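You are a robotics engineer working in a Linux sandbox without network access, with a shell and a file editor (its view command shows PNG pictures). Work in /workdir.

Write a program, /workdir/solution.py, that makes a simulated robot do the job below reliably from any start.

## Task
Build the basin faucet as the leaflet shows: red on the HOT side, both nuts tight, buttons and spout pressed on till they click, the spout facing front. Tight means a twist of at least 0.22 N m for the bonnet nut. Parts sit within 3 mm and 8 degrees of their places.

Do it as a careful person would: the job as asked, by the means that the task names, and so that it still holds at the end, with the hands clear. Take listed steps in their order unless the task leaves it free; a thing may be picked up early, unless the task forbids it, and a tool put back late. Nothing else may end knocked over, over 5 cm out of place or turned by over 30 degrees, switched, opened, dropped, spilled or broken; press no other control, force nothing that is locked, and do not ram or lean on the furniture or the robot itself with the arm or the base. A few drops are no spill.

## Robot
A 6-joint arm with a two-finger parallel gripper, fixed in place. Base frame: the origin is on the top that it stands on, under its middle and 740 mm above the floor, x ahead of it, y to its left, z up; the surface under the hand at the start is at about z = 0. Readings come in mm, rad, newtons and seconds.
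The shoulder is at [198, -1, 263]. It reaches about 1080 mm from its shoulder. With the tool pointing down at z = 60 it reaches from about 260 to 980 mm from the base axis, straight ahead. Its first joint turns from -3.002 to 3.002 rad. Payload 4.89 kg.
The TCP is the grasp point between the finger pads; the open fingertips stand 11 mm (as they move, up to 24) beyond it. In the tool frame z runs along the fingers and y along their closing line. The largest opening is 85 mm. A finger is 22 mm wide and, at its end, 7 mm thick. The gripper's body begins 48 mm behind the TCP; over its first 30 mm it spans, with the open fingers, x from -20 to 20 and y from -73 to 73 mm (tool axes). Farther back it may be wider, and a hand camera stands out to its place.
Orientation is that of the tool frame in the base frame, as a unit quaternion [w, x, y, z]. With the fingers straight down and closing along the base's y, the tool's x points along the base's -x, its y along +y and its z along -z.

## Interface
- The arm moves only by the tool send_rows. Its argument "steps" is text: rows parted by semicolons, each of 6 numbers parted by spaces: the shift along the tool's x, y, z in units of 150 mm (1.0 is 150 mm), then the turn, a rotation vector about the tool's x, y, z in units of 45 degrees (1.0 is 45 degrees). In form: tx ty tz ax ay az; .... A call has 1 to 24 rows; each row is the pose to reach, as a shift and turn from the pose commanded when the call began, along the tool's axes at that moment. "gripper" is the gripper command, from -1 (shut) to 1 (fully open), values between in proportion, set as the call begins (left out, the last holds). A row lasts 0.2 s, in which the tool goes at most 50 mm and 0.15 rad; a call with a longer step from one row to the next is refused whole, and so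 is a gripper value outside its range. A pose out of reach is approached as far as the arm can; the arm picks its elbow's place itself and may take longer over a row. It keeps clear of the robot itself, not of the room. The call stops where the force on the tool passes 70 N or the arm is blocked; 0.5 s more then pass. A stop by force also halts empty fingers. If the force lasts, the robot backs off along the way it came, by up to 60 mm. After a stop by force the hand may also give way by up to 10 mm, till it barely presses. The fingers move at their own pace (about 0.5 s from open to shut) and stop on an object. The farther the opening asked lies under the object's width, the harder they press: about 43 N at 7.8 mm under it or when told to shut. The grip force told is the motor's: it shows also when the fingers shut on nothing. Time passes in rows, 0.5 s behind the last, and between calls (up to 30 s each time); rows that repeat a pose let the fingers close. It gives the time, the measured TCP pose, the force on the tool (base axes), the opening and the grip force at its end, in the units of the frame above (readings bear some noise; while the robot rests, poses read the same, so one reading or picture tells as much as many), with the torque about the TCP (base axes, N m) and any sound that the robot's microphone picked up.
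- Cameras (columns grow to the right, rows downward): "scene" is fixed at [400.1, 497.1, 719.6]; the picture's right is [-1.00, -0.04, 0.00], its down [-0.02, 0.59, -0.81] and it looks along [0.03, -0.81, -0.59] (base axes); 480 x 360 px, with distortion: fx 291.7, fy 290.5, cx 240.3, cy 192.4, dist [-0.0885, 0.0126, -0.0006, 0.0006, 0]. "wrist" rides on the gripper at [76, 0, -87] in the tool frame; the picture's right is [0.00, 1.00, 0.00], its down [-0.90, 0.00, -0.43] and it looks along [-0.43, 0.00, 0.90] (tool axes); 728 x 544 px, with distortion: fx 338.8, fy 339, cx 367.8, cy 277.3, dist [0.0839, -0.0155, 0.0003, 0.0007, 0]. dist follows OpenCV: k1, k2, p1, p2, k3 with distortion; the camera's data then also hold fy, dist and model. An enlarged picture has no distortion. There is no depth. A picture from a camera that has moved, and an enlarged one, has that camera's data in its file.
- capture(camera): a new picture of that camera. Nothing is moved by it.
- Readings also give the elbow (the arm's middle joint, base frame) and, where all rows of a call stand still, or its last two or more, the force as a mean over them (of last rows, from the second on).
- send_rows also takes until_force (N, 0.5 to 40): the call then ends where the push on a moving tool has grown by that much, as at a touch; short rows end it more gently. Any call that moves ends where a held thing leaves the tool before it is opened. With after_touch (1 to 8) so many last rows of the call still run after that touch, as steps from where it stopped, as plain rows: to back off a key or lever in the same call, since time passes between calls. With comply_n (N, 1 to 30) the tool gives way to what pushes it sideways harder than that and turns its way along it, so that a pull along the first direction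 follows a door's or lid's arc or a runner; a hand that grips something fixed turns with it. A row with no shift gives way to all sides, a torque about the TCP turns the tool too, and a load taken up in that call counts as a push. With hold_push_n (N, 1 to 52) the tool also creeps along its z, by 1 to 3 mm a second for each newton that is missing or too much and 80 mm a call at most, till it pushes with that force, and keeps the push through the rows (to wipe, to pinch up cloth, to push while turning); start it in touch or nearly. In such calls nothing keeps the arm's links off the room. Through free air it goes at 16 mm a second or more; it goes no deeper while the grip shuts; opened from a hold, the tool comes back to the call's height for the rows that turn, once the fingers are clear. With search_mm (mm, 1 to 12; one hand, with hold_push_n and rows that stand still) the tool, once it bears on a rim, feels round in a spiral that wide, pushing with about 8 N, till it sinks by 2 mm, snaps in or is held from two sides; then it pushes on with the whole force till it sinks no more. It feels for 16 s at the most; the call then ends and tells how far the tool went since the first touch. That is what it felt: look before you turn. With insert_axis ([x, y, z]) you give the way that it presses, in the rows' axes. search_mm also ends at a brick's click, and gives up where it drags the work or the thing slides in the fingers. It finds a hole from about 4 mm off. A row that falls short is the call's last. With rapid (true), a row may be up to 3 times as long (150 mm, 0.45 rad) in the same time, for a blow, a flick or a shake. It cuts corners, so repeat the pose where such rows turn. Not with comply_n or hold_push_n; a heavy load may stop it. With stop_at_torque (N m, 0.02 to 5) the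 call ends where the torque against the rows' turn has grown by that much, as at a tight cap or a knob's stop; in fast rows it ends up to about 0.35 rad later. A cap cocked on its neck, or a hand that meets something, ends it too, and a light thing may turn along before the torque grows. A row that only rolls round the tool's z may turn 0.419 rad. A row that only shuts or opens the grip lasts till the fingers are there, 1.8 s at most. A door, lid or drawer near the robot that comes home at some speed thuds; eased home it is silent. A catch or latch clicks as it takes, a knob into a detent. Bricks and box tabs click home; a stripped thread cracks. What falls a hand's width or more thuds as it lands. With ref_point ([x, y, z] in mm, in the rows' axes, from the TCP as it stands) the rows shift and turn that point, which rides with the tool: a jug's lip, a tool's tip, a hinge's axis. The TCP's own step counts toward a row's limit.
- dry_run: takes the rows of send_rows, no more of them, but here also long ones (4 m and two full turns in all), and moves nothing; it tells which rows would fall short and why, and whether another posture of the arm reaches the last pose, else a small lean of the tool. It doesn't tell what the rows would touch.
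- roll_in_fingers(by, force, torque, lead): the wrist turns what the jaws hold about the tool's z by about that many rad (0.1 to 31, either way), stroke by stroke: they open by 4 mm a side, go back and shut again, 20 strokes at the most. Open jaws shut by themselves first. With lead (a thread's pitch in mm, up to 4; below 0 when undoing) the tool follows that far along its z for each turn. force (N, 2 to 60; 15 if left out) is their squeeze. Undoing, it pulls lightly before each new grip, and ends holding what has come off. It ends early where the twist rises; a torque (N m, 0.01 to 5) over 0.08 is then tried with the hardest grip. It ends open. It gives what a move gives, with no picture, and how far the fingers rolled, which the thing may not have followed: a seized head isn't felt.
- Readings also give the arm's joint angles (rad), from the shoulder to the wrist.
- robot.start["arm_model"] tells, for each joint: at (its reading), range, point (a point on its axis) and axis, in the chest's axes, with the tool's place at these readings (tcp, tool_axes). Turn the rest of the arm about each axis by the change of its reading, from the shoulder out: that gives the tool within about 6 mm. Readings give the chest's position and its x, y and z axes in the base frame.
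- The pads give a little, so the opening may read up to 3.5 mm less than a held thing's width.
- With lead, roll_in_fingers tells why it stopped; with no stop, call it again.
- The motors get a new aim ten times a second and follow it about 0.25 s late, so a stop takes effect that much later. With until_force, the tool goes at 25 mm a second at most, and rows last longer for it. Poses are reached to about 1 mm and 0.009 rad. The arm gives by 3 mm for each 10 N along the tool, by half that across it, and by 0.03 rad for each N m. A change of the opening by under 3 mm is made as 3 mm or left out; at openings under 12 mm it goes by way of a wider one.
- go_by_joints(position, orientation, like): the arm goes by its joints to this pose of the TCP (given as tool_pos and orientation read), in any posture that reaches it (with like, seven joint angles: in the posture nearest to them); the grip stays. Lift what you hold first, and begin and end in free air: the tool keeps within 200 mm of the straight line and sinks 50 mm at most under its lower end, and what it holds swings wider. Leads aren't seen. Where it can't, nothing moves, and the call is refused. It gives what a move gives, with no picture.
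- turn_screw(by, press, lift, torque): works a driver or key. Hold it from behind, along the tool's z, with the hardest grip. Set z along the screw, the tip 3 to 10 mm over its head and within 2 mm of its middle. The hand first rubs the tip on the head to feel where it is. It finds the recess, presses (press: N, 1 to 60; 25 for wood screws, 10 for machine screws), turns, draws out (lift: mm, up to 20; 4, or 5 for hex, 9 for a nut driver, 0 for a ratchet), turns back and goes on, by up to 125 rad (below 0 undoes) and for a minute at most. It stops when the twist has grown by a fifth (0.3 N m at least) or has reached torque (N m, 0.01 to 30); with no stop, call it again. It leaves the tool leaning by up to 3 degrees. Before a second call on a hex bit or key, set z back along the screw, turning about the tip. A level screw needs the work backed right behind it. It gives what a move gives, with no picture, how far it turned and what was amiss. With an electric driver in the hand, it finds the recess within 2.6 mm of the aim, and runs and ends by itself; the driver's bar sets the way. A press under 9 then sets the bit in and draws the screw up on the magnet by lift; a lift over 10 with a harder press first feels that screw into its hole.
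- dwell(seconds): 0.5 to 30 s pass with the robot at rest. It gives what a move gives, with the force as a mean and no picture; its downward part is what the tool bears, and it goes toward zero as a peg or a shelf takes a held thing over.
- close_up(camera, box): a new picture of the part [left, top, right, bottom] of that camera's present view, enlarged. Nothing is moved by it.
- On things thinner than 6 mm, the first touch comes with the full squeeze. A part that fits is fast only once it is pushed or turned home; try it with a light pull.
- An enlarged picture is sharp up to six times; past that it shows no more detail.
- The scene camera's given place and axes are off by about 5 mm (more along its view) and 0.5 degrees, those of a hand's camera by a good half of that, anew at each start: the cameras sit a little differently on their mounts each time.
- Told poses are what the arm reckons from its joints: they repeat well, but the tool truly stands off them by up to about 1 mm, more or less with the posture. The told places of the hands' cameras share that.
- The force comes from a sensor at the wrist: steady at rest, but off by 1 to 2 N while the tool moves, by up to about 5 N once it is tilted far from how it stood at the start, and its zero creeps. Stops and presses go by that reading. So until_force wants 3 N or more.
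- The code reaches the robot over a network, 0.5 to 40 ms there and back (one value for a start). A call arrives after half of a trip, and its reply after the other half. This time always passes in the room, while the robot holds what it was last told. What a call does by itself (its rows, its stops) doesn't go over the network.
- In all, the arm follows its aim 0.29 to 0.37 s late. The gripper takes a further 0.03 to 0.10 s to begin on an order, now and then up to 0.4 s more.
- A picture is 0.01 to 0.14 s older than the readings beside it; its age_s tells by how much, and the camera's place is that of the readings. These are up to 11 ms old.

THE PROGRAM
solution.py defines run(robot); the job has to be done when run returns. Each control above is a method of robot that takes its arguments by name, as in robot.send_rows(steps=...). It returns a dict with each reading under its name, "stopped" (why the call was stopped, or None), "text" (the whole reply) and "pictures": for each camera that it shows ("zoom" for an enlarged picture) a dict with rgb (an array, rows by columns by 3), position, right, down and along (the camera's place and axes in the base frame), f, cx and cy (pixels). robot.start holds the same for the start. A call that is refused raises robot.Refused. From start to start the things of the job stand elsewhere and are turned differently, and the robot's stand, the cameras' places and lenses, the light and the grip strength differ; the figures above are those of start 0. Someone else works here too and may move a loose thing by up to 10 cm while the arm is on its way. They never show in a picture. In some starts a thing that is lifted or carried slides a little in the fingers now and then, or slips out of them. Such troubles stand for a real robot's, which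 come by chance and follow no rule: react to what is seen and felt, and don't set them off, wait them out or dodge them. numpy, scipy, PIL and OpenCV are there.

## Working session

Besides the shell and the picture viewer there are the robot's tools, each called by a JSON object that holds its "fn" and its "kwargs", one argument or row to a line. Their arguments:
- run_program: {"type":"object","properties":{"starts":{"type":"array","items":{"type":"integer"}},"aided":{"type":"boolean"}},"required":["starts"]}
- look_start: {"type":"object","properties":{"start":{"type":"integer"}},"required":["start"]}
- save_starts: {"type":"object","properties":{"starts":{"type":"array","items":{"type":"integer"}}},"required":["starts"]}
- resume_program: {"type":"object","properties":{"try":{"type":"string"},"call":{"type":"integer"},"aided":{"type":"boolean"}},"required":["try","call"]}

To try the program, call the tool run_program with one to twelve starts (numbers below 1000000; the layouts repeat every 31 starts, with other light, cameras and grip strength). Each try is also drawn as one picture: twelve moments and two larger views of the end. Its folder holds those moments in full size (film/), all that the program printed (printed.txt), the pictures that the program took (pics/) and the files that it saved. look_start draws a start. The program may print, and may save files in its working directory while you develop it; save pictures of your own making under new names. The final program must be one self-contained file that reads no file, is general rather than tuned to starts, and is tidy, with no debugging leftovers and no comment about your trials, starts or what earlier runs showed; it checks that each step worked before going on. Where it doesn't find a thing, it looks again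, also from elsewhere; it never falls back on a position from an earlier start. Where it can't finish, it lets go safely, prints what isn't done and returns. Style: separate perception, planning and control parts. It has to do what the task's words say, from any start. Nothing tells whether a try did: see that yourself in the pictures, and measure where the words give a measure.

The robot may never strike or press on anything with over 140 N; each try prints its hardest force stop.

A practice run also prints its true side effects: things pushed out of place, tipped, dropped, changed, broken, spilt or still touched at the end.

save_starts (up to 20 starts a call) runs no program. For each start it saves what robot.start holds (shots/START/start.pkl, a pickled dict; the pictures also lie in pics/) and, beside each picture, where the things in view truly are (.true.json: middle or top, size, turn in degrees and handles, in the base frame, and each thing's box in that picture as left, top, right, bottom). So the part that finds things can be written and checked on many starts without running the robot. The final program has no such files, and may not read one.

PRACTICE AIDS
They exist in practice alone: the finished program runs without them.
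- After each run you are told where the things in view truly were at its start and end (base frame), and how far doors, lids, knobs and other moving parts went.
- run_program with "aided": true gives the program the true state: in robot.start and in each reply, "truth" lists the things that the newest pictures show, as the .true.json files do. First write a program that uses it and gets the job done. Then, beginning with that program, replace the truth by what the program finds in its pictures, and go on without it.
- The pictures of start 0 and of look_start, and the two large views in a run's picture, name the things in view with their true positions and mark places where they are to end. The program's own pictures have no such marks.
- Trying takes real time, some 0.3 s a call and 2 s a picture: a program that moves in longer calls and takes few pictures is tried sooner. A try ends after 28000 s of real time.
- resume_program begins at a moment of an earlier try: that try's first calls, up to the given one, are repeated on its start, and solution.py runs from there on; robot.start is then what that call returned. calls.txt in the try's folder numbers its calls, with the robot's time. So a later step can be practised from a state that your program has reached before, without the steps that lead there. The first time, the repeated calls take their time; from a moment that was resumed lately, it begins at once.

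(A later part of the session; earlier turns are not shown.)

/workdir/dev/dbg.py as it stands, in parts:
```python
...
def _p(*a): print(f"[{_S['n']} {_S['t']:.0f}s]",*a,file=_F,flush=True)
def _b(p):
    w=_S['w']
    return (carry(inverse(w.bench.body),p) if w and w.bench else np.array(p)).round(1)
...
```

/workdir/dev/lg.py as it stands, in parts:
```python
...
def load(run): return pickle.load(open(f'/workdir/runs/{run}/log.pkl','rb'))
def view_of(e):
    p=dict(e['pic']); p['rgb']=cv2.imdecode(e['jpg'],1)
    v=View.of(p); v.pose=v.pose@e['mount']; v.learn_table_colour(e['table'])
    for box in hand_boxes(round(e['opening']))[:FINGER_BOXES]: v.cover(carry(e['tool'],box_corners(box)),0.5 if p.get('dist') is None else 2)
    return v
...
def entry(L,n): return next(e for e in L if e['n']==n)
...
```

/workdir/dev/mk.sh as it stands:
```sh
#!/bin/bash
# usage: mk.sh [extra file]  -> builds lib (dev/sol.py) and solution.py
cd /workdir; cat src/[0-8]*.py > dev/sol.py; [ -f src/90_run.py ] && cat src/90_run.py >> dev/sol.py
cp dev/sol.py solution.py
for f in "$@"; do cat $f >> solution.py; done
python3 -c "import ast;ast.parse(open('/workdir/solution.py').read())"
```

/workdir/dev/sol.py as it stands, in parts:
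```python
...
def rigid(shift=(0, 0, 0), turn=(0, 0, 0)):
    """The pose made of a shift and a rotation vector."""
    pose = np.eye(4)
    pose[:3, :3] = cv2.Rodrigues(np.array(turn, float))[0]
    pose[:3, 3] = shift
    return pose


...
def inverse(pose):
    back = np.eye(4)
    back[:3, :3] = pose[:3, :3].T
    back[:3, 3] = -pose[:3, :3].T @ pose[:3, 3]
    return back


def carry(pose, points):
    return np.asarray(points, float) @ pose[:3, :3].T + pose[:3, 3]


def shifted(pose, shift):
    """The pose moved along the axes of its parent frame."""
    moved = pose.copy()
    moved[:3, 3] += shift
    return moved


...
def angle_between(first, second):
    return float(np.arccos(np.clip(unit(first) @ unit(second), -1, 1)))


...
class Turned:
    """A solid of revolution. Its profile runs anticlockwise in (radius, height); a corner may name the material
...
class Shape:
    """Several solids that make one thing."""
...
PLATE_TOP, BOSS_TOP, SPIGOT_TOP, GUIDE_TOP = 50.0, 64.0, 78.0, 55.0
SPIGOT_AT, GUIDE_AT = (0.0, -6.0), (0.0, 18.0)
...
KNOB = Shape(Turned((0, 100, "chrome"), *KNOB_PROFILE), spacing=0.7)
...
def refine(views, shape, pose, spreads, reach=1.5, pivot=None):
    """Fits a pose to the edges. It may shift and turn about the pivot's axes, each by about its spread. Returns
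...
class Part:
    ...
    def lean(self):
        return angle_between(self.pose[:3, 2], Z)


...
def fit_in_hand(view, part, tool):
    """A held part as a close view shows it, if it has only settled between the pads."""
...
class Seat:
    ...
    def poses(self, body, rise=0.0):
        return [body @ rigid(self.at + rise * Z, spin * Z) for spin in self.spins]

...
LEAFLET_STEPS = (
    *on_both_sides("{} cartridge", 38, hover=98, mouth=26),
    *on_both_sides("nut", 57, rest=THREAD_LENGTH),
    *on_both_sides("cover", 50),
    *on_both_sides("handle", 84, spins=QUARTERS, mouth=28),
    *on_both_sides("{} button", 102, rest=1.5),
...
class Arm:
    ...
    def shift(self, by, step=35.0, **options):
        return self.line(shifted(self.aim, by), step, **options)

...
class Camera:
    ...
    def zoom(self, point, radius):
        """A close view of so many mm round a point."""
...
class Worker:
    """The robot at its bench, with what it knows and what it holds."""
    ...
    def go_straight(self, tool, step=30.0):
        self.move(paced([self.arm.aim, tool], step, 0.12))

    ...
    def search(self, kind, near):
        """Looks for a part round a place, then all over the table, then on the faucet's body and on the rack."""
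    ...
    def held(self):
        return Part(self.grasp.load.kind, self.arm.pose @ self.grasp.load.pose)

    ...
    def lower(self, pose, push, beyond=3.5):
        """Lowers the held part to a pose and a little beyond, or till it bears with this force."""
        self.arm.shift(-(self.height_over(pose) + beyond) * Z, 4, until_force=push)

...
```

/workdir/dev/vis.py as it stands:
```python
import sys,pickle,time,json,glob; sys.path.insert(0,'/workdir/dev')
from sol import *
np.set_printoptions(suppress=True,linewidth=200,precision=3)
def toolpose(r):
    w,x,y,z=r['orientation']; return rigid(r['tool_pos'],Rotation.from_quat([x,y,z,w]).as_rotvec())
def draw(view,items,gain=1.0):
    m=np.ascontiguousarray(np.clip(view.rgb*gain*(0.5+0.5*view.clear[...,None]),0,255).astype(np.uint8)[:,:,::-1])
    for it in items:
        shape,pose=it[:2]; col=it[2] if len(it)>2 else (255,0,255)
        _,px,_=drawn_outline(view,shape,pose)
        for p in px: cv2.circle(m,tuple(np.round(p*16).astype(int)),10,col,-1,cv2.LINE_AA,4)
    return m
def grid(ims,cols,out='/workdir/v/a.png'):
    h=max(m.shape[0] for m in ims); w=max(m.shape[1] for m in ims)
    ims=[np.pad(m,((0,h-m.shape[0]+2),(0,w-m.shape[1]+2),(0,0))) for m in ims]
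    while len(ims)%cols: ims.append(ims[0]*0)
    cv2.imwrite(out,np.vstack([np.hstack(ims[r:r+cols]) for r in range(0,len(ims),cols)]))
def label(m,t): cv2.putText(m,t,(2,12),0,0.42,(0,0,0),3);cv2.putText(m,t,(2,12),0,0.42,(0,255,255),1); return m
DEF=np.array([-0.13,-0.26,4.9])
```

View /workdir/v/a.png

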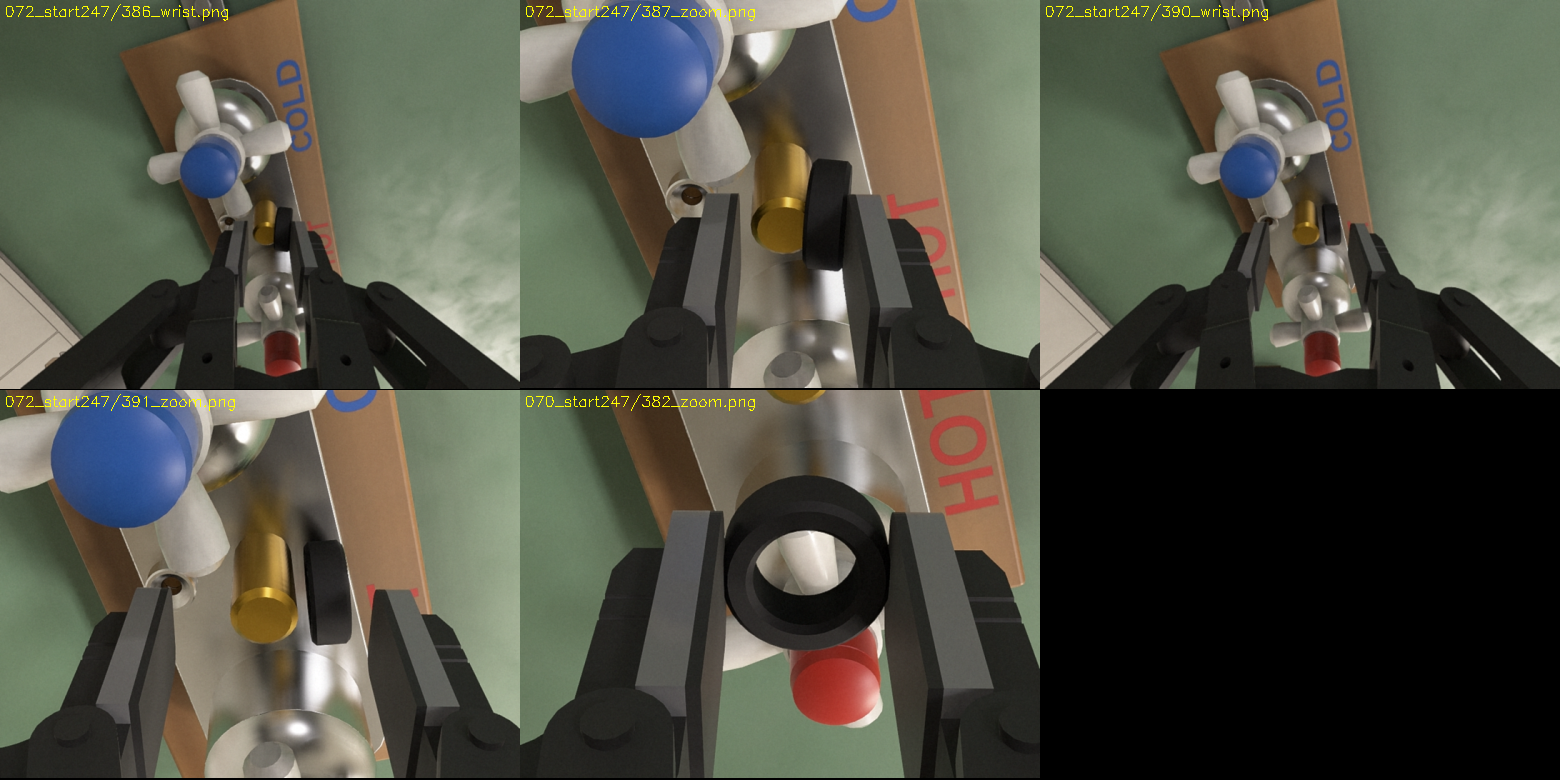

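```bash
cd /workdir; cat src/25_fit.py; sed -n 215,294p src/10_shapes.py; cat dev/lg.py
```

```text
# =====================================================================================================================
# Perception: fitting models to pictures
# =====================================================================================================================


def drawn_outline(view, shape, pose):
    """The outline points that show, in the shape's frame, with their pixels and the outline's normals there."""
    points, tangents = shape.outline(carry(inverse(pose), view.eye))
    pixels = view.project(carry(pose, points))
    along = unit(view.project(carry(pose, points + 0.1 * tangents)) - pixels)
    return points, pixels, along[:, ::-1] * [1, -1]


def patches(image, pixels, reach):
    """The squares of an image round these pixels."""
    size = 2 * reach + 1
    squares = np.lib.stride_tricks.sliding_window_view(np.pad(image, size), (size, size))
    columns, rows = (np.clip(pixels.round().astype(int) + size - reach, 0, np.array(squares.shape[1::-1]) - 1)).T
    return squares[rows, columns]


def halo(window, shape, pose):
    """Pixels of a band just outside the shape's silhouette."""
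    scale = window.scale_at(carry(pose, shape.middle))
    outside = np.ones(window.clear.shape, np.uint8)
    inside = window.project(carry(pose, shape.skin[0])).round().astype(int)
    columns, rows = np.clip(inside, 0, np.array(outside.shape[::-1]) - 1).T
    outside[rows, columns] = 0
    distance = cv2.distanceTransform(outside, cv2.DIST_L2, 3) / scale
    pixels = np.argwhere((distance > 2.5) & (distance < 5))[:, ::-1]
    return pixels[::max(1, len(pixels) // 120)]


def likeness(window, shape, pose, reach, on_table):
    """How well edges and colours match the shape, for each shift of its image by up to so many pixels."""
    _, pixels, normals = drawn_outline(window, shape, pose)
    directions = np.round(np.arctan2(normals[:, 1], normals[:, 0]) / np.pi * DIRECTIONS).astype(int) % DIRECTIONS
    edges = sum(patches(window.edges[k], pixels[directions == k], reach).sum(0) for k in set(directions))
    edges = edges / np.maximum(patches(window.clear, pixels, reach).sum(0), 0.6 * len(normals))
    points, areas, materials = shape.face(carry(inverse(pose), window.eye))
    pixels, colours, weight = window.project(carry(pose, points)), 1.0, 1e-6
    for material in set(materials) - ({"any"} if on_table else {"any", "dark"}):  # a bore is dark only on the table
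        chosen = materials == material
        right, seen = (np.tensordot(areas[chosen], patches(image, pixels[chosen], reach), 1)
                       for image in (window.materials[material] * window.clear, window.clear))
        share = np.sqrt(areas[chosen].sum())
        colours, weight = colours * ((right + 0.5) / (seen + 1.0)) ** (share / 50), weight + share / 50
    scores = edges * colours ** (1 / weight)
    if on_table:
        strange = (1 - window.materials["table"]) * window.clear
        scores *= (1 - patches(strange, halo(window, shape, pose), reach).mean(0)) ** 1.5
    return scores


def slide(window, shape, pose, reach, on_table=False):
    """Shifts a pose by up to so many mm across the line of sight to where it fits best, and returns the score and
    that pose, at its former height."""
    middle = carry(pose, shape.middle)
    span = max(1, round(reach * window.scale_at(middle)))
    scores = likeness(window, shape, pose, span, on_table)
    row, column = np.unravel_index(scores.argmax(), scores.shape)
    spot = window.on_level(window.project(middle) + [column - span, row - span], middle[2])[0]
    return float(scores.max()), shifted(pose, spot - middle)


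@dataclass
class Matches:
    """Outline points of a shape and the edges found for them in one view."""
    view: View
    points: np.ndarray
    pixels: np.ndarray
    normals: np.ndarray
    weights: np.ndarray
    scale: float

    def misses(self, pose, camera=None):
        return ((self.view.project(carry(pose, self.points), camera) - self.pixels) * self.normals).sum(1) / self.scale


def match_edges(view, shape, pose, reach):
    points, pixels, normals = drawn_outline(view, shape, pose)
    scale = view.scale_at(carry(pose, shape.middle))
    shown = view.shows(carry(pose, points)) if len(points) else np.zeros(0, bool)
    points, pixels, normals = points[shown], pixels[shown], normals[shown]
    if not len(points):
        return Matches(view, points, pixels, normals, np.zeros(0), scale)
    span = max(2.0, reach * scale)
    steps = np.arange(-round(2 * span) - 2, round(2 * span) + 3) / 2
    across = pixels[:, None] + steps[:, None] * normals[:, None]
    colours = sum(sample(view.smooth, across + side * normals[:, None, ::-1] * [1, -1]) for side in (-1.5, 0, 1.5)) / 3
    change = colours[:, 2:] - colours[:, :-2]
    slope = np.linalg.norm(change - 0.3 * change.mean(2, keepdims=True), axis=2) / (colours.mean((1, 2))[:, None] + 25)
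    before, here, after = slope[:, :-2], slope[:, 1:-1], slope[:, 2:]
    merit = np.sqrt(here) * np.exp(-0.7 * (steps[2:-2] / span) ** 2) * (here >= before) * (here > after)
    best = np.arange(len(points)), merit.argmax(1)
    offset = steps[2:-2][best[1]] + np.clip(
        0.25 * (after[best] - before[best]) / (2 * here[best] - before[best] - after[best] + 1e-9), -0.25, 0.25)
    weights = ramp(here[best], 0.008, 0.04) * (merit[best] > 0)
    return Matches(view, points, pixels + offset[:, None] * normals, normals, weights, scale)


def robust_fit(misses, weights, spreads, tolerance):
    """Gauss-Newton from zero for parameters that are expected within these spreads; outliers lose their weight."""
    scaled, nudges = np.zeros(len(spreads)), 1e-4 * np.eye(len(spreads))
    miss = misses(scaled)
    slopes = np.column_stack([(misses(nudge * spreads) - miss) / 1e-4 for nudge in nudges])
    for _ in range(6):
        trust = weights / (1 + (miss / tolerance) ** 2) ** 2 / (3 * tolerance) ** 2
        scaled -= np.linalg.solve(slopes.T @ (trust[:, None] * slopes) + np.eye(len(spreads)),
                                  slopes.T @ (trust * miss) + scaled)
        miss = misses(scaled * spreads)
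    return scaled * spreads


def refine(views, shape, pose, spreads, reach=1.5, pivot=None):
    """Fits a pose to the edges. It may shift and turn about the pivot's axes, each by about its spread. Returns
    the share of the outline that was found, and the pose."""
    pivot = rigid(carry(pose, shape.middle)) if pivot is None else pivot
    spreads = np.array(spreads, float)
    for step in (reach, reach, reach / 2, min(reach / 3, 0.5), 0.35):
        matches = [match_edges(view, shape, pose, step) for view in views]
        weights = np.concatenate([found.weights for found in matches])
        if weights.sum() < 5:
            return 0.0, pose
        local = inverse(pivot) @ pose

        def moved(change):
            return pivot @ rigid(change[:3], change[3:]) @ local

        def misses(change):
            return np.concatenate([found.misses(moved(change)) for found in matches])

        change = robust_fit(misses, weights, spreads, 0.4 * step)
        pose = moved(change)
    close = max(0.25, 0.7 / min(found.scale for found in matches))
    return float((weights * (np.abs(misses(change)) < close)).mean()), pose


def adjust_camera(views, body):
    """Fits the body's pose together with a correction of the hand camera's mounting to views from several sides."""
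    mount = np.eye(4)
    singles = []
    for view in views:
        middle = carry(body, BODY.middle)
        rough = max((slide(view.window(middle, 110, 1.3), BODY, body @ rigid(turn=angle * Z), 16)
                     for angle in np.radians([-4, -2, 0, 2, 4])), key=lambda found: found[0])[1]
        singles.append(refine([view], BODY, rough, (3, 3, 5, 0.01, 0.01, 0.03), 2.0)[1])
    spreads = np.array([4, 4, 4, 0.01, 0.01, 0.01, 10, 10, 0.5, 0.002, 0.002, 0.05])
    for reach, tolerance in ((0.6, 5.0), (0.6, 0.4), (0.5, 0.25)):
        matches = [match_edges(view, BODY, single, reach) for view, single in zip(views, singles)]

        def misses(change):
            pose = body @ rigid(change[6:9], change[9:])
            return np.concatenate([found.misses(pose, found.view.pose @ mount @ rigid(change[:3], change[3:6]))
                                   for found in matches])

        change = robust_fit(misses, np.concatenate([found.weights for found in matches]), spreads, tolerance)
        error = float(np.median(np.abs(misses(change))))
        mount, body = mount @ rigid(change[:3], change[3:6]), body @ rigid(change[6:9], change[9:])
    return error, mount, body


def reading_offset(tools, views):
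    """The level shift that brings the tool's readings in line with the camera's, from views at several rolls."""
    terms = np.vstack([np.column_stack([tool[:3, :3], X, Y]) for tool in tools])
    arms = np.concatenate([view.eye - tool[:3, 3] for tool, view in zip(tools, views)])
    return np.r_[np.linalg.lstsq(terms, arms, rcond=None)[0][3:], 0]




BOSS_X = {"red": -52.0, "blue": 52.0}
PLATE_TOP, BOSS_TOP, SPIGOT_TOP, GUIDE_TOP = 50.0, 64.0, 78.0, 55.0
SPIGOT_AT, GUIDE_AT = (0.0, -6.0), (0.0, 18.0)
THREAD_PITCH, THREAD_LENGTH = 1.5, 4.5

# The body's x runs from HOT to COLD, its y to the back.
FRONT = -np.pi / 2
BODY = Shape(
    Slab(160, 54, 28, PLATE_TOP, "any", rounding=28),
    *(Turned((9.5, 40, "any"), (13.3, 40), (13.3, PLATE_TOP, "brass"), (13.3, BOSS_TOP - 1), (12.5, BOSS_TOP),
             (9.5, BOSS_TOP, "any", CREASE), pose=rigid((x, 0, 0))) for x in BOSS_X.values()),
    Turned((0, 40, "brass"), (7.5, 40), (7.5, SPIGOT_TOP - 1.2), (6.3, SPIGOT_TOP), (0, SPIGOT_TOP),
           pose=rigid((*SPIGOT_AT, 0))))
RACK = Shape(
    Slab(210, 55, 0, 22, "wood"),
    *(Turned((9.5, 21.9, "any"), (10, 21.9), (10, 22), (9.5, 22, None, CREASE), pose=rigid((x, 0, 0)))
      for x in (-78.75, -26.25)))
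RACK_TOP = 22.0
RACKED = {"spout": (78.75, 0, RACK_TOP), "rod": (26.25, 0, 4)}

KNOB_PROFILE = ((4.5, 100), (5.8, 102), (6.5, 112), (6.5, 115), (4, 118, None, CREASE), (0, 118))
KNOB = Shape(Turned((0, 100, "chrome"), *KNOB_PROFILE), spacing=0.7)

SHAPES = {
    "red cartridge": cartridge_shape("red"),
    "blue cartridge": cartridge_shape("blue"),
    "nut": Shape(Turned((13.5, 0, "brass", CREASE), (18, 0), (18, 13.3), (17.3, 14), (9, 14, "any", CREASE),
                        (9, 7), (13.5, 7))),
    "cover": Shape(Turned((0, 26, "any"), (20, 22), (20, 0, None, CREASE), (22.5, 0), (22.5, 24), (21.6, 27.8),
                          (19, 31, "white"), (15.1, 33.2), (10.5, 34), (9, 34, "any", CREASE), (9, 33.5, "dark"),
                          (0, 33.5))),
    "handle": handle_shape(),
    "red button": button_shape("red"),
    "blue button": button_shape("blue"),
    "seal": Shape(Turned((7.8, 1, "rubber"), (8.8, 0), (11.5, 0), (12.5, 1), (12.5, 8), (11.5, 9), (8.8, 9),
                         (7.8, 8)), spacing=1.0),
    "spout": spout_shape(),
    "rod": Shape(Turned((0, 0, "chrome"), (2, 0), (2, 100), *KNOB_PROFILE)),
}
# Lying chrome mirrors the table along its sides, so that only a bright core of it shows.
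CORES = {"spout": spout_shape(0.7, "white"),
         "rod": Shape(Turned((0, 0, "white"), (1.4, 0), (1.4, 101), (4.2, 102), (4.6, 115), (2.8, 117.5), (0, 117.5)))}
# Points along their axes, each with the radius there.
SPINES = {"spout": np.array([(0, 0, z, 12.5 if z < 25 else 8) for z in (2, 4, 8, 14, 22, *range(36, 100, 10))]
                            + [(*point, 8) for point in BEND] + [(80, 0, z, 10) for z in (96, 92, 88)]),
          "rod": np.array([(0, 0, z, 2 if z < 100 else 6) for z in (2, *range(4, 99, 7), *range(103, 116, 2))])}
# How far a part's axis leans, in degrees, in each way that it can lie other than standing.
TOPPLED_LEANS = {"red cartridge": (82, 100), "blue cartridge": (82, 100), "red button": (90, 180),
                 "blue button": (90, 180), "nut": (90, 180), "cover": (90, 180), "handle": (), "seal": (90,),
                 "rod": (87.5,), "spout": (91.5, -91.5)}

MOST_OPENING, FINGER_BOXES, CAMERA_AT = 85.0, 10, (76, 0, -87)


def fingertip(opening):
    """How far the fingertips stand beyond the TCP."""
    return float(np.sqrt(57.15 ** 2 - (opening / 2 - 5) ** 2) - 32.5)


@cache
def hand_boxes(opening):
    """The hand as boxes in the tool frame, each by its lowest and highest corner: pads, finger links, the rest."""
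    tip, inner = fingertip(opening), opening / 2
    finger = [((-11, inner, tip - 37.5), (11, inner + 7, tip)),
              ((-7, inner + 7, tip - 38), (7, inner + 13, tip - 7)),
              ((-14, inner + 1, tip - 47), (14, inner + 14, tip - 38)),
              ((-14, inner + 10, tip - 62), (14, inner + 33, tip - 43)),
              ((-20, min(inner, 8), -60), (20, inner + 36, tip - 58))]
    mirrored = [((a[0], -b[1], a[2]), (b[0], -a[1], b[2])) for a, b in finger]
    rest = [((-20, -74, -98), (20, 74, -48)), ((-38, -38, -200), (38, 38, -98)), ((-58, -15, -121), (-33, 15, -79)),
            ((38, -15, -124), (100, 15, -81))]
    return np.array([box for pair in zip(finger, mirrored) for box in pair] + rest, float)


def box_corners(box):
    return lattice(*box.T)


from vis import *
def load(run): return pickle.load(open(f'/workdir/runs/{run}/log.pkl','rb'))
def view_of(e):
    p=dict(e['pic']); p['rgb']=cv2.imdecode(e['jpg'],1)
    v=View.of(p); v.pose=v.pose@e['mount']; v.learn_table_colour(e['table'])
    for box in hand_boxes(round(e['opening']))[:FINGER_BOXES]: v.cover(carry(e['tool'],box_corners(box)),0.5 if p.get('dist') is None else 2)
    return v
def bench_of(e):
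    b=e['bench']; B=Bench(b['body']); B.rack=b['rack']; B.leaflet=b['leaflet']
    B.loose=[Part(*p) for p in b['loose']]; B.fitted=[Part(*p) for p in b['fitted']]; return B
def entry(L,n): return next(e for e in L if e['n']==n)
def calls(run,word):
    return [int(l.split()[0][1:]) for l in open(f'/workdir/runs/{run}/trace.txt') if word in l]
```

```bash
cd /workdir; sed -n 1,135p src/40_parts.py | sed -n '1,135p'; sed -n '/^def pinpoint/,/^def fit_in_hand/p' src/40_parts.py | head -0; sed -n '/^def adjust_camera/,$p' src/30_overhead.py
```

```text
# =====================================================================================================================
# Perception: finding the parts
# =====================================================================================================================

SIGNATURES = {"red": ("red cartridge", "red button"), "blue": ("blue cartridge", "blue button"),
              "white": ("cover", "handle"), "brass": ("nut",), "rubber": ("seal",)}
REVERSIBLE = ("nut", "cover", "handle", "red button", "blue button")
SURE_SCORE, LEAST_SCORE = 0.6, 0.35


@dataclass(eq=False)
class Part:
    kind: str
    pose: np.ndarray
    score: float = 1.0

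    @property
    def shape(self):
        return SHAPES[self.kind]

    @property
    def is_lying_chrome(self):
        return self.kind in CORES and self.lean > 0.9

    @property
    def is_ring_on_edge(self):
        return self.kind == "seal" and 1.1 < self.lean < 2.0

    @property
    def least_clear_score(self):
        """What a close fit has to reach. Mirror images in the faucet's plate come near to chrome and to rubber."""
        return 0.55 if self.is_lying_chrome else 0.45 if self.kind == "seal" else 0.25

    @property
    def lies_flat(self):
        return self.kind in REVERSIBLE and not 0.3 < self.lean < 2.8

    def both_ways(self):
        """Itself and, if its ends are easily mistaken for each other, itself turned end for end."""
        turned = Part(self.kind, self.pose @ rigid(self.shape.top * Z) @ UPSIDE_DOWN)
        return [self, turned] if self.kind in REVERSIBLE else [self]

    @property
    def look(self):
        """The shape that pictures show of it."""
        return CORES[self.kind] if self.is_lying_chrome else self.shape

    @property
    def middle(self):
        return carry(self.pose, self.shape.middle)

    @property
    def hull(self):
        return carry(self.pose, self.shape.hull)

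    @property
    def lean(self):
        return angle_between(self.pose[:3, 2], Z)


@cache
def resting_poses(kind, upright):
    """The poses in which a part can rest at the origin of a level surface: standing, or else in any other way."""
    turns = np.radians(np.arange(0, 90, 10)) if kind == "handle" else [0.0]
    if upright:
        return [rigid(turn=angle * Z) for angle in turns]
    poses = []
    for lean in np.radians(TOPPLED_LEANS[kind]):
        pose = rigid(turn=lean * X)
        pose = shifted(pose, -carry(pose, SHAPES[kind].skin[0])[:, 2].min() * Z)
        poses += [rigid(turn=angle * Z) @ pose for angle in (ANY_SPIN if lean < 3 and kind not in RACKED else turns)]
    return poses


def spots_of(view, material):
    """Pixels in the middle of small patches of a material."""
    patch = cv2.GaussianBlur(view.materials[material] * (1 - view.materials["table"]) * view.clear, (0, 0), 1.0)
    mask = cv2.morphologyEx((patch > 0.35).astype(np.uint8), cv2.MORPH_CLOSE, np.ones((5, 5), np.uint8))
    count, labels, stats, middles = cv2.connectedComponentsWithStats(mask)
    spots = []
    for label in range(1, count):
        scale = view.scale_at(view.on_level(middles[label], 10)[0])
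        length = stats[label, 2:4].max() / scale
        if stats[label, cv2.CC_STAT_AREA] > max(12, 30 * scale ** 2) and length < 140:
            pixels = np.argwhere(labels == label)[:, ::-1].astype(np.float32)
            pieces = int(np.ceil(length / 70))
            spots += list(cv2.kmeans(pixels, pieces, None, (cv2.TERM_CRITERIA_MAX_ITER, 10, 0), 1,
                                     cv2.KMEANS_PP_CENTERS)[2])
    return spots


def best_part(view, pixel, kinds, floor):
    """The part on a surface of this height that explains the picture best round this pixel."""
    point = view.on_level(pixel, floor + 15)[0]
    window = view.window(point, 78, np.clip(1.4 * view.scale_at(point), 1.2, 2.0))
    found = []
    for upright in (True, False):
        for kind in kinds:
            shape, rough = SHAPES[kind], []
            for pose in resting_poses(kind, upright):
                middle = carry(pose, shape.middle)
                start = shifted(pose, view.on_level(pixel, floor + middle[2])[0] - middle)
                rough.append(slide(window, shape, start, 16, floor == 0))
            for _, pose in sorted(rough, key=lambda fit: -fit[0])[:2]:
                pose = refine([window], shape, pose, (2, 2, 0.01, 1e-4, 1e-4, 0.1), 2.5)[1]
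                score = slide(window, shape, pose, 0.5, floor == 0)[0]
                found.append(Part(kind, pose, score if upright else 0.9 * score))
        if any(part.score > SURE_SCORE for part in found):
            break
    return max(found, key=by_score)


def by_score(part):
    return part.score


def distinct(parts):
    """Drops the parts that would lie inside a likelier one."""
    kept = []
    for part in sorted(parts, key=by_score, reverse=True):
        if all(np.linalg.norm((part.middle - other.middle)[:2]) > 17 for other in kept):
            kept.append(part)
    return kept


def parts_in(view, kinds, inside, floor=0.0):
    """The parts of these kinds that a view shows on a level surface, at places which pass this test."""
    found = []
    for material, signed in SIGNATURES.items():
        wanted = [kind for kind in signed if kind in kinds]
        for pixel in spots_of(view, material) if wanted else ():
            if inside(view.on_level(pixel, floor + 10)[0]) and not any(covers(view, part, pixel) for part in found):
                found.append(best_part(view, pixel, wanted, floor))
    return distinct([part for part in found if part.score > LEAST_SCORE])
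```

```bash
cd /workdir/dev; cat > t41.py <<'E'
from lg import *
import glob,re
SP=Shape(Turned((0,62,"brass"),(7.5,62),(7.5,SPIGOT_TOP-1.2),(6.3,SPIGOT_TOP),(0,SPIGOT_TOP)),spacing=0.7)
for run in sorted(glob.glob('/workdir/runs/069*')+glob.glob('/workdir/runs/059*')+glob.glob('/workdir/runs/052*')):
    run=run.split('/')[-1]
    try: L=load(run)
    except Exception as e: continue
    ns=[int(l.split()[0][1:]) for l in open(f'/workdir/runs/{run}/trace.txt') if 'part_on_axis  -> seal' in l][:4]
    out=[]
    for n in ns:
        e=entry(L,n); v=view_of(e); body=e['bench']['body']
        pose=body@rigid((*SPIGOT_AT,0))
        q,p=refine([v],SP,pose,(2,2,0.01,1e-4,1e-4,1e-4),2.0)
        d=(p[:3,3]-pose[:3,3])@e['tool'][:3,:3]
        out.append(f"({d[0]:+.1f},{d[1]:+.1f} q{q:.2f})")
    print(run,*out)
E
python3 t41.py
```

```text
052_start197 (-0.4,+0.1 q0.87)
059_start150 (-0.3,-0.1 q0.94)
059_start151 (-0.4,+0.2 q0.90)
059_start152 (-0.6,-0.1 q0.95)
059_start153 (-0.4,-0.1 q0.92)
059_start154 (+0.3,-0.5 q0.94)
059_start155 (-0.1,+0.2 q0.97)
059_start156 (-0.7,-0.2 q0.95)
059_start157 (-0.5,-0.6 q0.93)
069_start160 (-0.3,+0.3 q0.75) (-0.5,+0.3 q0.74) (-0.5,+0.4 q0.79) (-0.4,+0.2 q0.79)
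069_start161 (-0.1,+0.1 q0.78) (-0.7,+0.5 q0.81) (-1.5,-0.1 q0.81) (-0.0,-0.6 q0.78)
069_start162 (-0.3,-0.0 q0.76) (-0.5,-0.1 q0.78) (-0.4,-0.3 q0.75) (-0.4,-0.0 q0.79)
069_start163 (-0.2,+0.1 q0.78) (-0.3,+0.3 q0.79) (-0.3,-0.1 q0.79) (-0.0,-0.1 q0.74)
069_start164 (+0.4,+0.1 q0.61) (-0.3,+0.0 q0.71) (+0.2,+0.0 q0.76) (-0.3,+0.1 q0.80)
069_start165 (-0.1,-0.2 q0.69) (-0.0,+0.4 q0.75) (-0.0,+0.3 q0.78) (-0.2,+0.1 q0.77)
069_start166 (-0.2,+0.1 q0.68) (-0.4,+0.0 q0.77) (-0.3,+0.4 q0.79) (-0.6,+0.2 q0.80)
069_start167 (-1.2,+0.4 q0.76) (-0.7,+0.4 q0.77) (-0.7,+0.6 q0.78) (-0.8,+0.7 q0.76)
```

```bash
cd /workdir; sed -n '/^def pinpoint/,/^def fit_in_hand/p' src/40_parts.py | head -60; cat > dev/t42.py <<'E'
import re,glob,numpy as np
zs=[]
for f in sorted(glob.glob('runs/05*/trace.txt')+glob.glob('runs/06*/trace.txt')+glob.glob('runs/049*/trace.txt')):
    L=open(f).read().splitlines()
    for i,l in enumerate(L):
        if 'fit_freely  -> seal' in l and 'lean0.' in l:
            m=re.search(r'@\[\s*([-\d.]+)\s+([-\d.]+)\s+([-\d.]+)\s*\].*q([\d.]+)',l)
            zs.append((float(m.group(3)),float(m.group(4))))
print(sorted(z for z,q in zs if z<10))
E
python3 dev/t42.py
```

```text
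def pinpoint(view, part):
    """The part as a close view shows it, shifted on its level from where it is expected."""
    if part.is_lying_chrome:
        return trace_core([view], part, np.array([4, 4, 0, 0, 0, 0.04]))
    rough = slide(view.window(part.middle, part.shape.radius + 12, 2.5), part.shape, part.pose, 5)[1]
    score, pose = refine([view], part.shape, rough, (2, 2, 0.01, 1e-4, 1e-4, spin_spread(part) / 3))
    return Part(part.kind, pose, score)


def fit_freely(views, part):
    """The part as close views from several sides show it, however it leans. If it was taken to stand straight, a
    lean has to fit clearly better."""
    if part.is_lying_chrome:
        level_fit, free_fit = (trace_core(views, part, np.array([8, 8, 10 * free, 0.2 * free, 0.2 * free, 0.1]))
                               for free in (0, 1))
        return free_fit if free_fit.score > level_fit.score + 0.04 else level_fit
    fits = []
    for lean, reaches in product((0.08, 1e-4) if part.lean < 0.01 else (0.08,), ((2,), (5, 2), (9, 5, 2))):
        pose = part.pose
        for reach in reaches:
            score, pose = refine(views, part.shape, pose, (3, 3, 2, lean, lean, spin_spread(part)), reach)
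        fits.append((score - lean, Part(part.kind, pose, score)))
    return max(fits, key=lambda fit: fit[0])[1]


def fit_propped(views, part):
    """The part as close views from several sides show it, if it may be propped up in any way near its place."""
    shape, options = part.shape, []
    windows = [view.window(part.middle, shape.radius + 30, 1.2) for view in views]
    for lean, spin in product(np.radians(np.arange(15, 166, 25)), ANY_SPIN):
        pose = rigid(part.middle, spin * Z) @ rigid(turn=lean * Y) @ rigid(-shape.middle)
        scores, poses = zip(*(slide(window, shape, pose, 25) for window in windows))
        rays = unit([carry(slid, shape.middle) - view.eye for slid, view in zip(poses, views)])
        across = np.eye(3) - rays[:, :, None] * rays[:, None]
        middle = np.linalg.solve(across.sum(0), sum(matrix @ view.eye for matrix, view in zip(across, views)))
        options.append(Part(part.kind, shifted(pose, middle - part.middle), sum(scores)))
    fits = [fit_freely(views, option) for option in sorted(options, key=by_score)[-3:]]
    return max((fit for fit in fits if -3 < fit.hull[:, 2].min() < 90), key=by_score, default=part)


def fit_in_hand(view, part, tool):
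[-0.5, -0.1, -0.0, 0.1, 0.4, 0.4, 0.5, 0.5, 0.5, 0.6, 0.6, 0.6, 0.7, 0.8, 0.8, 0.8, 0.8, 0.8, 0.8, 0.9, 0.9, 0.9, 0.9, 0.9, 1.0, 1.0, 1.0, 1.0, 1.0, 1.0, 1.1, 1.1, 1.1, 1.1, 1.1, 1.1, 1.1, 1.1, 1.1, 1.2, 1.2, 1.2, 1.2, 1.2, 1.2, 1.2, 1.2, 1.3, 1.3, 1.3, 1.4, 1.4, 1.4, 1.4, 1.4, 1.4, 1.4, 1.4, 1.4, 1.4, 1.5, 1.5, 1.5, 1.5, 1.5, 1.6, 1.6, 1.6, 1.6, 1.6, 1.7, 1.7, 1.7, 1.8, 1.8, 1.8, 1.8, 1.9, 1.9, 1.9, 2.0, 2.0, 2.1, 2.1, 2.3, 2.3, 2.7, 6.6, 7.3]
```

```bash
cd /workdir/dev; ls ../runs/*/log.pkl | wc -l; cat > t43.py <<'E'
from lg import *
import glob,re
for run in sorted(glob.glob('/workdir/runs/0[4-6]*/log.pkl')):
    run=run.split('/')[-2]
    T=open(f'/workdir/runs/{run}/trace.txt').read().splitlines()
    if not any('fit_in_hand  -> seal' in l for l in T): continue
    L=load(run)
    out={}
    for l in T:
        m=re.search(r'^\[(\d+) .*fit_in_hand  -> (.*)@\[\s*([-\d.]+)\s+([-\d.]+)\s+([-\d.]+)\s*\] lean([\d.]+) q([\d.]+)',l)
        if m and float(m.group(7))>0.33:
            e=entry(L,int(m.group(1))); p=carry(e['bench']['body'],[float(m.group(i)) for i in (3,4,5)])
            loc=carry(inverse(e['tool']),p)
            k=m.group(2)
            if float(m.group(6))<10: out.setdefault('seal' if k=='seal' else 'other',[]).append(f"{loc[1]:+.1f}"+('h' if float(m.group(5))>100 and k=='seal' else ''))
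    print(run,' '.join(out.get('seal',[])),'|',' '.join(out.get('other',[])[:10]))
E
python3 t43.py
```

```text
76
044_start140 -0.6 -0.8h | -0.3 -0.1 -0.2 -0.4
044_start144 -1.0 -0.6h | -0.3
044_start145 +0.3 +0.1h | -0.6 -0.3 -0.4 +0.9
045_start144 -0.5 -0.6h | +0.4 +0.5 -0.3
045_start146 -0.6 -0.3h | -0.5 -0.1 -0.4 -0.2
045_start147 -0.4 -0.3h | -0.4 -0.0 +0.1
051_start175 +0.1 +0.1h | +0.1 +0.3 +0.6 +0.5 -0.0 +0.4 +0.8 +0.5 +0.4 +0.5
051_start180 +0.2 +0.4h | +0.7 +0.7 +0.3 +0.4 +0.6 +0.5 +0.9 +0.9 +0.5 +0.4
051_start185 +0.3 +0.1h | -0.2 -0.2 -0.3 -0.1 +0.0 +0.4 -0.2 -0.4 +0.1 -0.0
052_start197 +0.7 +0.6h | +0.1 +0.2 +0.1 +0.4 +0.1 +0.4 +0.1 -0.4 -0.2 +0.3
059_start150 -0.0 +0.2h | -0.4 -0.4 -0.9 -0.3 -0.5 -0.8
059_start151 -0.7 -0.7h | +0.0 -0.3 -0.1 -0.1 +0.3 +0.3
059_start152 -0.6 -0.7h | -0.0 +0.6 -0.2 -0.3 +0.2 -0.1
059_start153 +0.2 +0.1h +0.9 +0.4h | -0.4 -0.1 +0.1 +0.1 -0.0 -0.1
059_start154 +0.5 +0.3h | -0.5 -0.3 -0.2 -0.4 +0.3 +0.1
059_start155 -0.1 +0.5h | -0.4 +0.2 +0.7 +0.5 +1.0 +0.4
059_start156 -0.3 -0.2h | -0.3 -0.1 -1.0 -0.6 -0.6 -0.1
059_start157 -0.3 -0.4h | -0.7 -0.8 -0.8 -0.4 +1.9
062_start215 -0.1 +0.2h | -0.5 -0.3 -0.2 -0.0 +0.2 +0.4 +0.2 +0.3 +0.1 -0.1
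062_start217 +0.5 +0.5h | +0.5 +0.3 +0.4 +0.1 +0.4 +0.6 +0.2 +0.1 +0.6 +0.3
062_start219 -0.2 -0.4h | -0.0 -0.3 -0.5 -0.6 +0.1 +0.1 -0.7 -0.4 -0.4 -0.3
068_start234 +0.2 +0.2h | -0.4 +0.1 -0.7 -0.7
069_start160 +0.7 +0.2 +0.0 -0.4h | 
069_start161 +0.0 -0.3 -0.6 -0.5h | 
069_start162 -0.0 +0.2 +0.3 -0.3 -0.7 -0.8 -0.9h +0.5 +0.1h | 
069_start163 +0.3 +0.1 -0.3 -0.3h | 
069_start164 +0.2 | 
069_start165 -0.3 +1.4 +0.1 +0.6 +0.4 -0.4 +0.7 +0.6h | 
069_start166 +0.6 -0.3 +0.4 +0.5h | 
069_start167 +0.7 +0.5 -0.2 +0.2h | 
```

```bash
cd /workdir; grep -l "missed its guide" runs/*/trace.txt runs/*/printed.txt | tr '\n' ' '; echo; cat > dev/t44.py <<'E'
import re,glob,numpy as np
for f in sorted(glob.glob('runs/0[4-6]*/trace.txt')):
    L=open(f).read().splitlines(); tilt=None
    for i,l in enumerate(L):
        if 'grasps rod' in l:
            m=re.search(r'lean([\d.]+).*?tilt(\d+)',l); tilt=m and m.groups()
        if 'bring lift rod' in l and 'seat1' in l:
            S=[x for x in L[i+1:i+12] if '   send' in x]
            j=max(k for k,x in enumerate(S[:6]) if ('until_force' in x or 'hold_push' in x) and (k==0 or all('until_force' in y or 'hold_push' in y for y in S[:k])))
            F=[np.array(eval(re.search(r'F (\[.*?\])',x).group(1))) for x in S[j+1:j+4]]
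            P=[np.array([float(v) for v in re.search(r'\[\s*([-\d. ]+)\] j6',x).group(1).split()]) for x in S[j+1:j+4]]
            if len(F)<3: continue
            if tilt and float(tilt[0])>20 or any('missed its' in x for x in L[i:i+12]):
                print(f.split('/')[1],tilt,[round(float(np.linalg.norm((F[k]-F[0])[:2])),1) for k in (1,2)],[round(float(np.linalg.norm((P[k]-P[0])[:2])),1) for k in (1,2)],P[0],'MISS' if any('missed its' in x for x in L[i:i+12]) else '')
            else: print('   up',[round(float(np.linalg.norm((F[k]-F[0])[:2])),1) for k in (1,2)],end='\n')
E
python3 dev/t44.py > /tmp/o.txt; grep -v "   up" /tmp/o.txt; grep "   up" /tmp/o.txt | tr -d ' up\n' | cut -c1-1200
```

```text
runs/070_start236/printed.txt 
044_start140 ('87.5', '54') [2.7, 1.1] [3.5, 3.9] [  9.6  35.4 148.9] 
044_start145 ('87.5', '45') [2.1, 0.5] [3.7, 4.6] [  9.7  35.  153.7] 
045_start141 ('87.5', '45') [2.6, 0.2] [3.4, 4.1] [  9.7  34.9 153.1] 
045_start146 ('87.5', '36') [2.4, 0.6] [4.3, 4.1] [  8.   33.5 157.1] 
[3.6,0.6][3.2,0.4][2.7,0.2][3.5,1.0][3.9,0.9][4.2,1.2][3.3,0.7][3.0,0.7][3.3,0.9][2.8,0.8][3.5,0.6][3.4,0.3][3.5,0.8][2.7,0.7][3.7,1.0][4.1,1.6][3.3,0.1][2.0,1.1][0.7,0.4][2.9,0.1][2.5,0.4][3.8,1.2][3.2,0.8][4.5,0.5][3.0,0.3][2.6,0.9][3.8,4.3][3.6,4.2][3.7,2.7][4.4,3.4][4.8,4.7][4.2,3.5][4.8,4.3][5.0,3.7][4.2,3.6][5.0,3.7][5.1,3.0][4.0,5.0][3.7,2.9][4.2,5.4][2.9,4.5][4.3,3.7][4.9,4.6][4.6,3.3][3.8,3.1][3.8,3.9][3.3,3.3][4.0,4.3][3.9,4.1][3.3,4.1][2.9,4.7][3.3,4.2][4.2,3.0][3.7,3.7][4.3,4.8][3.6,5.0][4.3,4.1][4.3,3.3][5.0,4.7][5.1,4.0][3.6,5.1][3.7,3.5][4.6,2.6][5.2,4.8][4.6,3.2][3.9,4.1][5.1,4.1][5.1,3.2][4.9,4.0][4.1,2.9][3.5,3.4][4.3,5.2][3.5,4.4]
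```

```bash
cd /workdir; cat > /tmp/f.py <<'E'

SEED=3; FAULTS={10:[],11:[],12:[(0.3,)]}
E
cat > dev/x_meas.py <<'E'

SP=Shape(Turned((0,62,"brass"),(7.5,62),(7.5,SPIGOT_TOP-1.2),(6.3,SPIGOT_TOP),(0,SPIGOT_TOP)),spacing=0.7)
_ins=Worker.insert
def _insert(self,seat,pose):
    if seat.kind=='seal':
        arm=self.arm
        self.lower(shifted(pose,45*Z),12,0)
        sp=self.bench.body@rigid((*SPIGOT_AT,0))
        v=self.camera.zoom(carry(sp,85*Z),38)
        q,p=refine([v],SP,sp,(2,2,0.01,1e-4,1e-4,1e-4),2.0)
        ring=fit_in_hand(v,self.held(),arm.pose)
        R=arm.pose[:3,:3]
        _p('MEAS spigot-exp',((p[:3,3]-sp[:3,3])@R)[:2],f'q{q:.2f}','ring-spigot',((ring.pose[:3,3]-p[:3,3])*[1,1,0]@R)[:2],'ring in hand',(inverse(arm.pose)@ring.pose)[:3,3],'load',self.grasp.load.pose[:3,3],'pose-aim',(inverse(arm.aim)@arm.pose)[:3,3])
    return _ins(self,seat,pose)
Worker.insert=_insert
def _lean(self,pose):
    arm=self.arm
    off_axis = (carry(self.held().pose, KNOB.middle) - pose[:3, 3]) * [1, 1, 0]
    self.go_straight(shifted(arm.aim, 3 * Z - off_axis))
    middle, sideways, idle = arm.aim, arm.aim[:3, 1], arm.force
    out=[]
    for r in (-5.5,-8,-10,0,5.5,8,10,0):
        self.go_straight(shifted(middle, r * sideways)); out.append(f"{r}:{(idle-arm.force)@sideways:+.1f}")
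    _p('MEAS rod tilt',round(np.degrees(angle_between(arm.aim[:3,2],-Z))),'side',_b(arm.aim[:3,3]+10*sideways)-_b(arm.aim[:3,3]),*out)
    self.go_straight(shifted(middle, 4 * sideways))
    arm.shift(-6 * Z, 3, until_force=5)
Worker.lean_rod=_lean
_bi=Worker.build_in
def _build(self,seat):
    if seat.kind=='seal': self.bench.fitted+=[Part(s.kind,s.poses(self.bench.body)[0]) for s in LEAFLET_STEPS[:10]]
    return _bi(self,seat)
Worker.build_in=_build
E
dev/mk.sh /tmp/f.py dev/dbg.py dev/x_fault.py dev/x_meas.py
```

```text
(no output)
```

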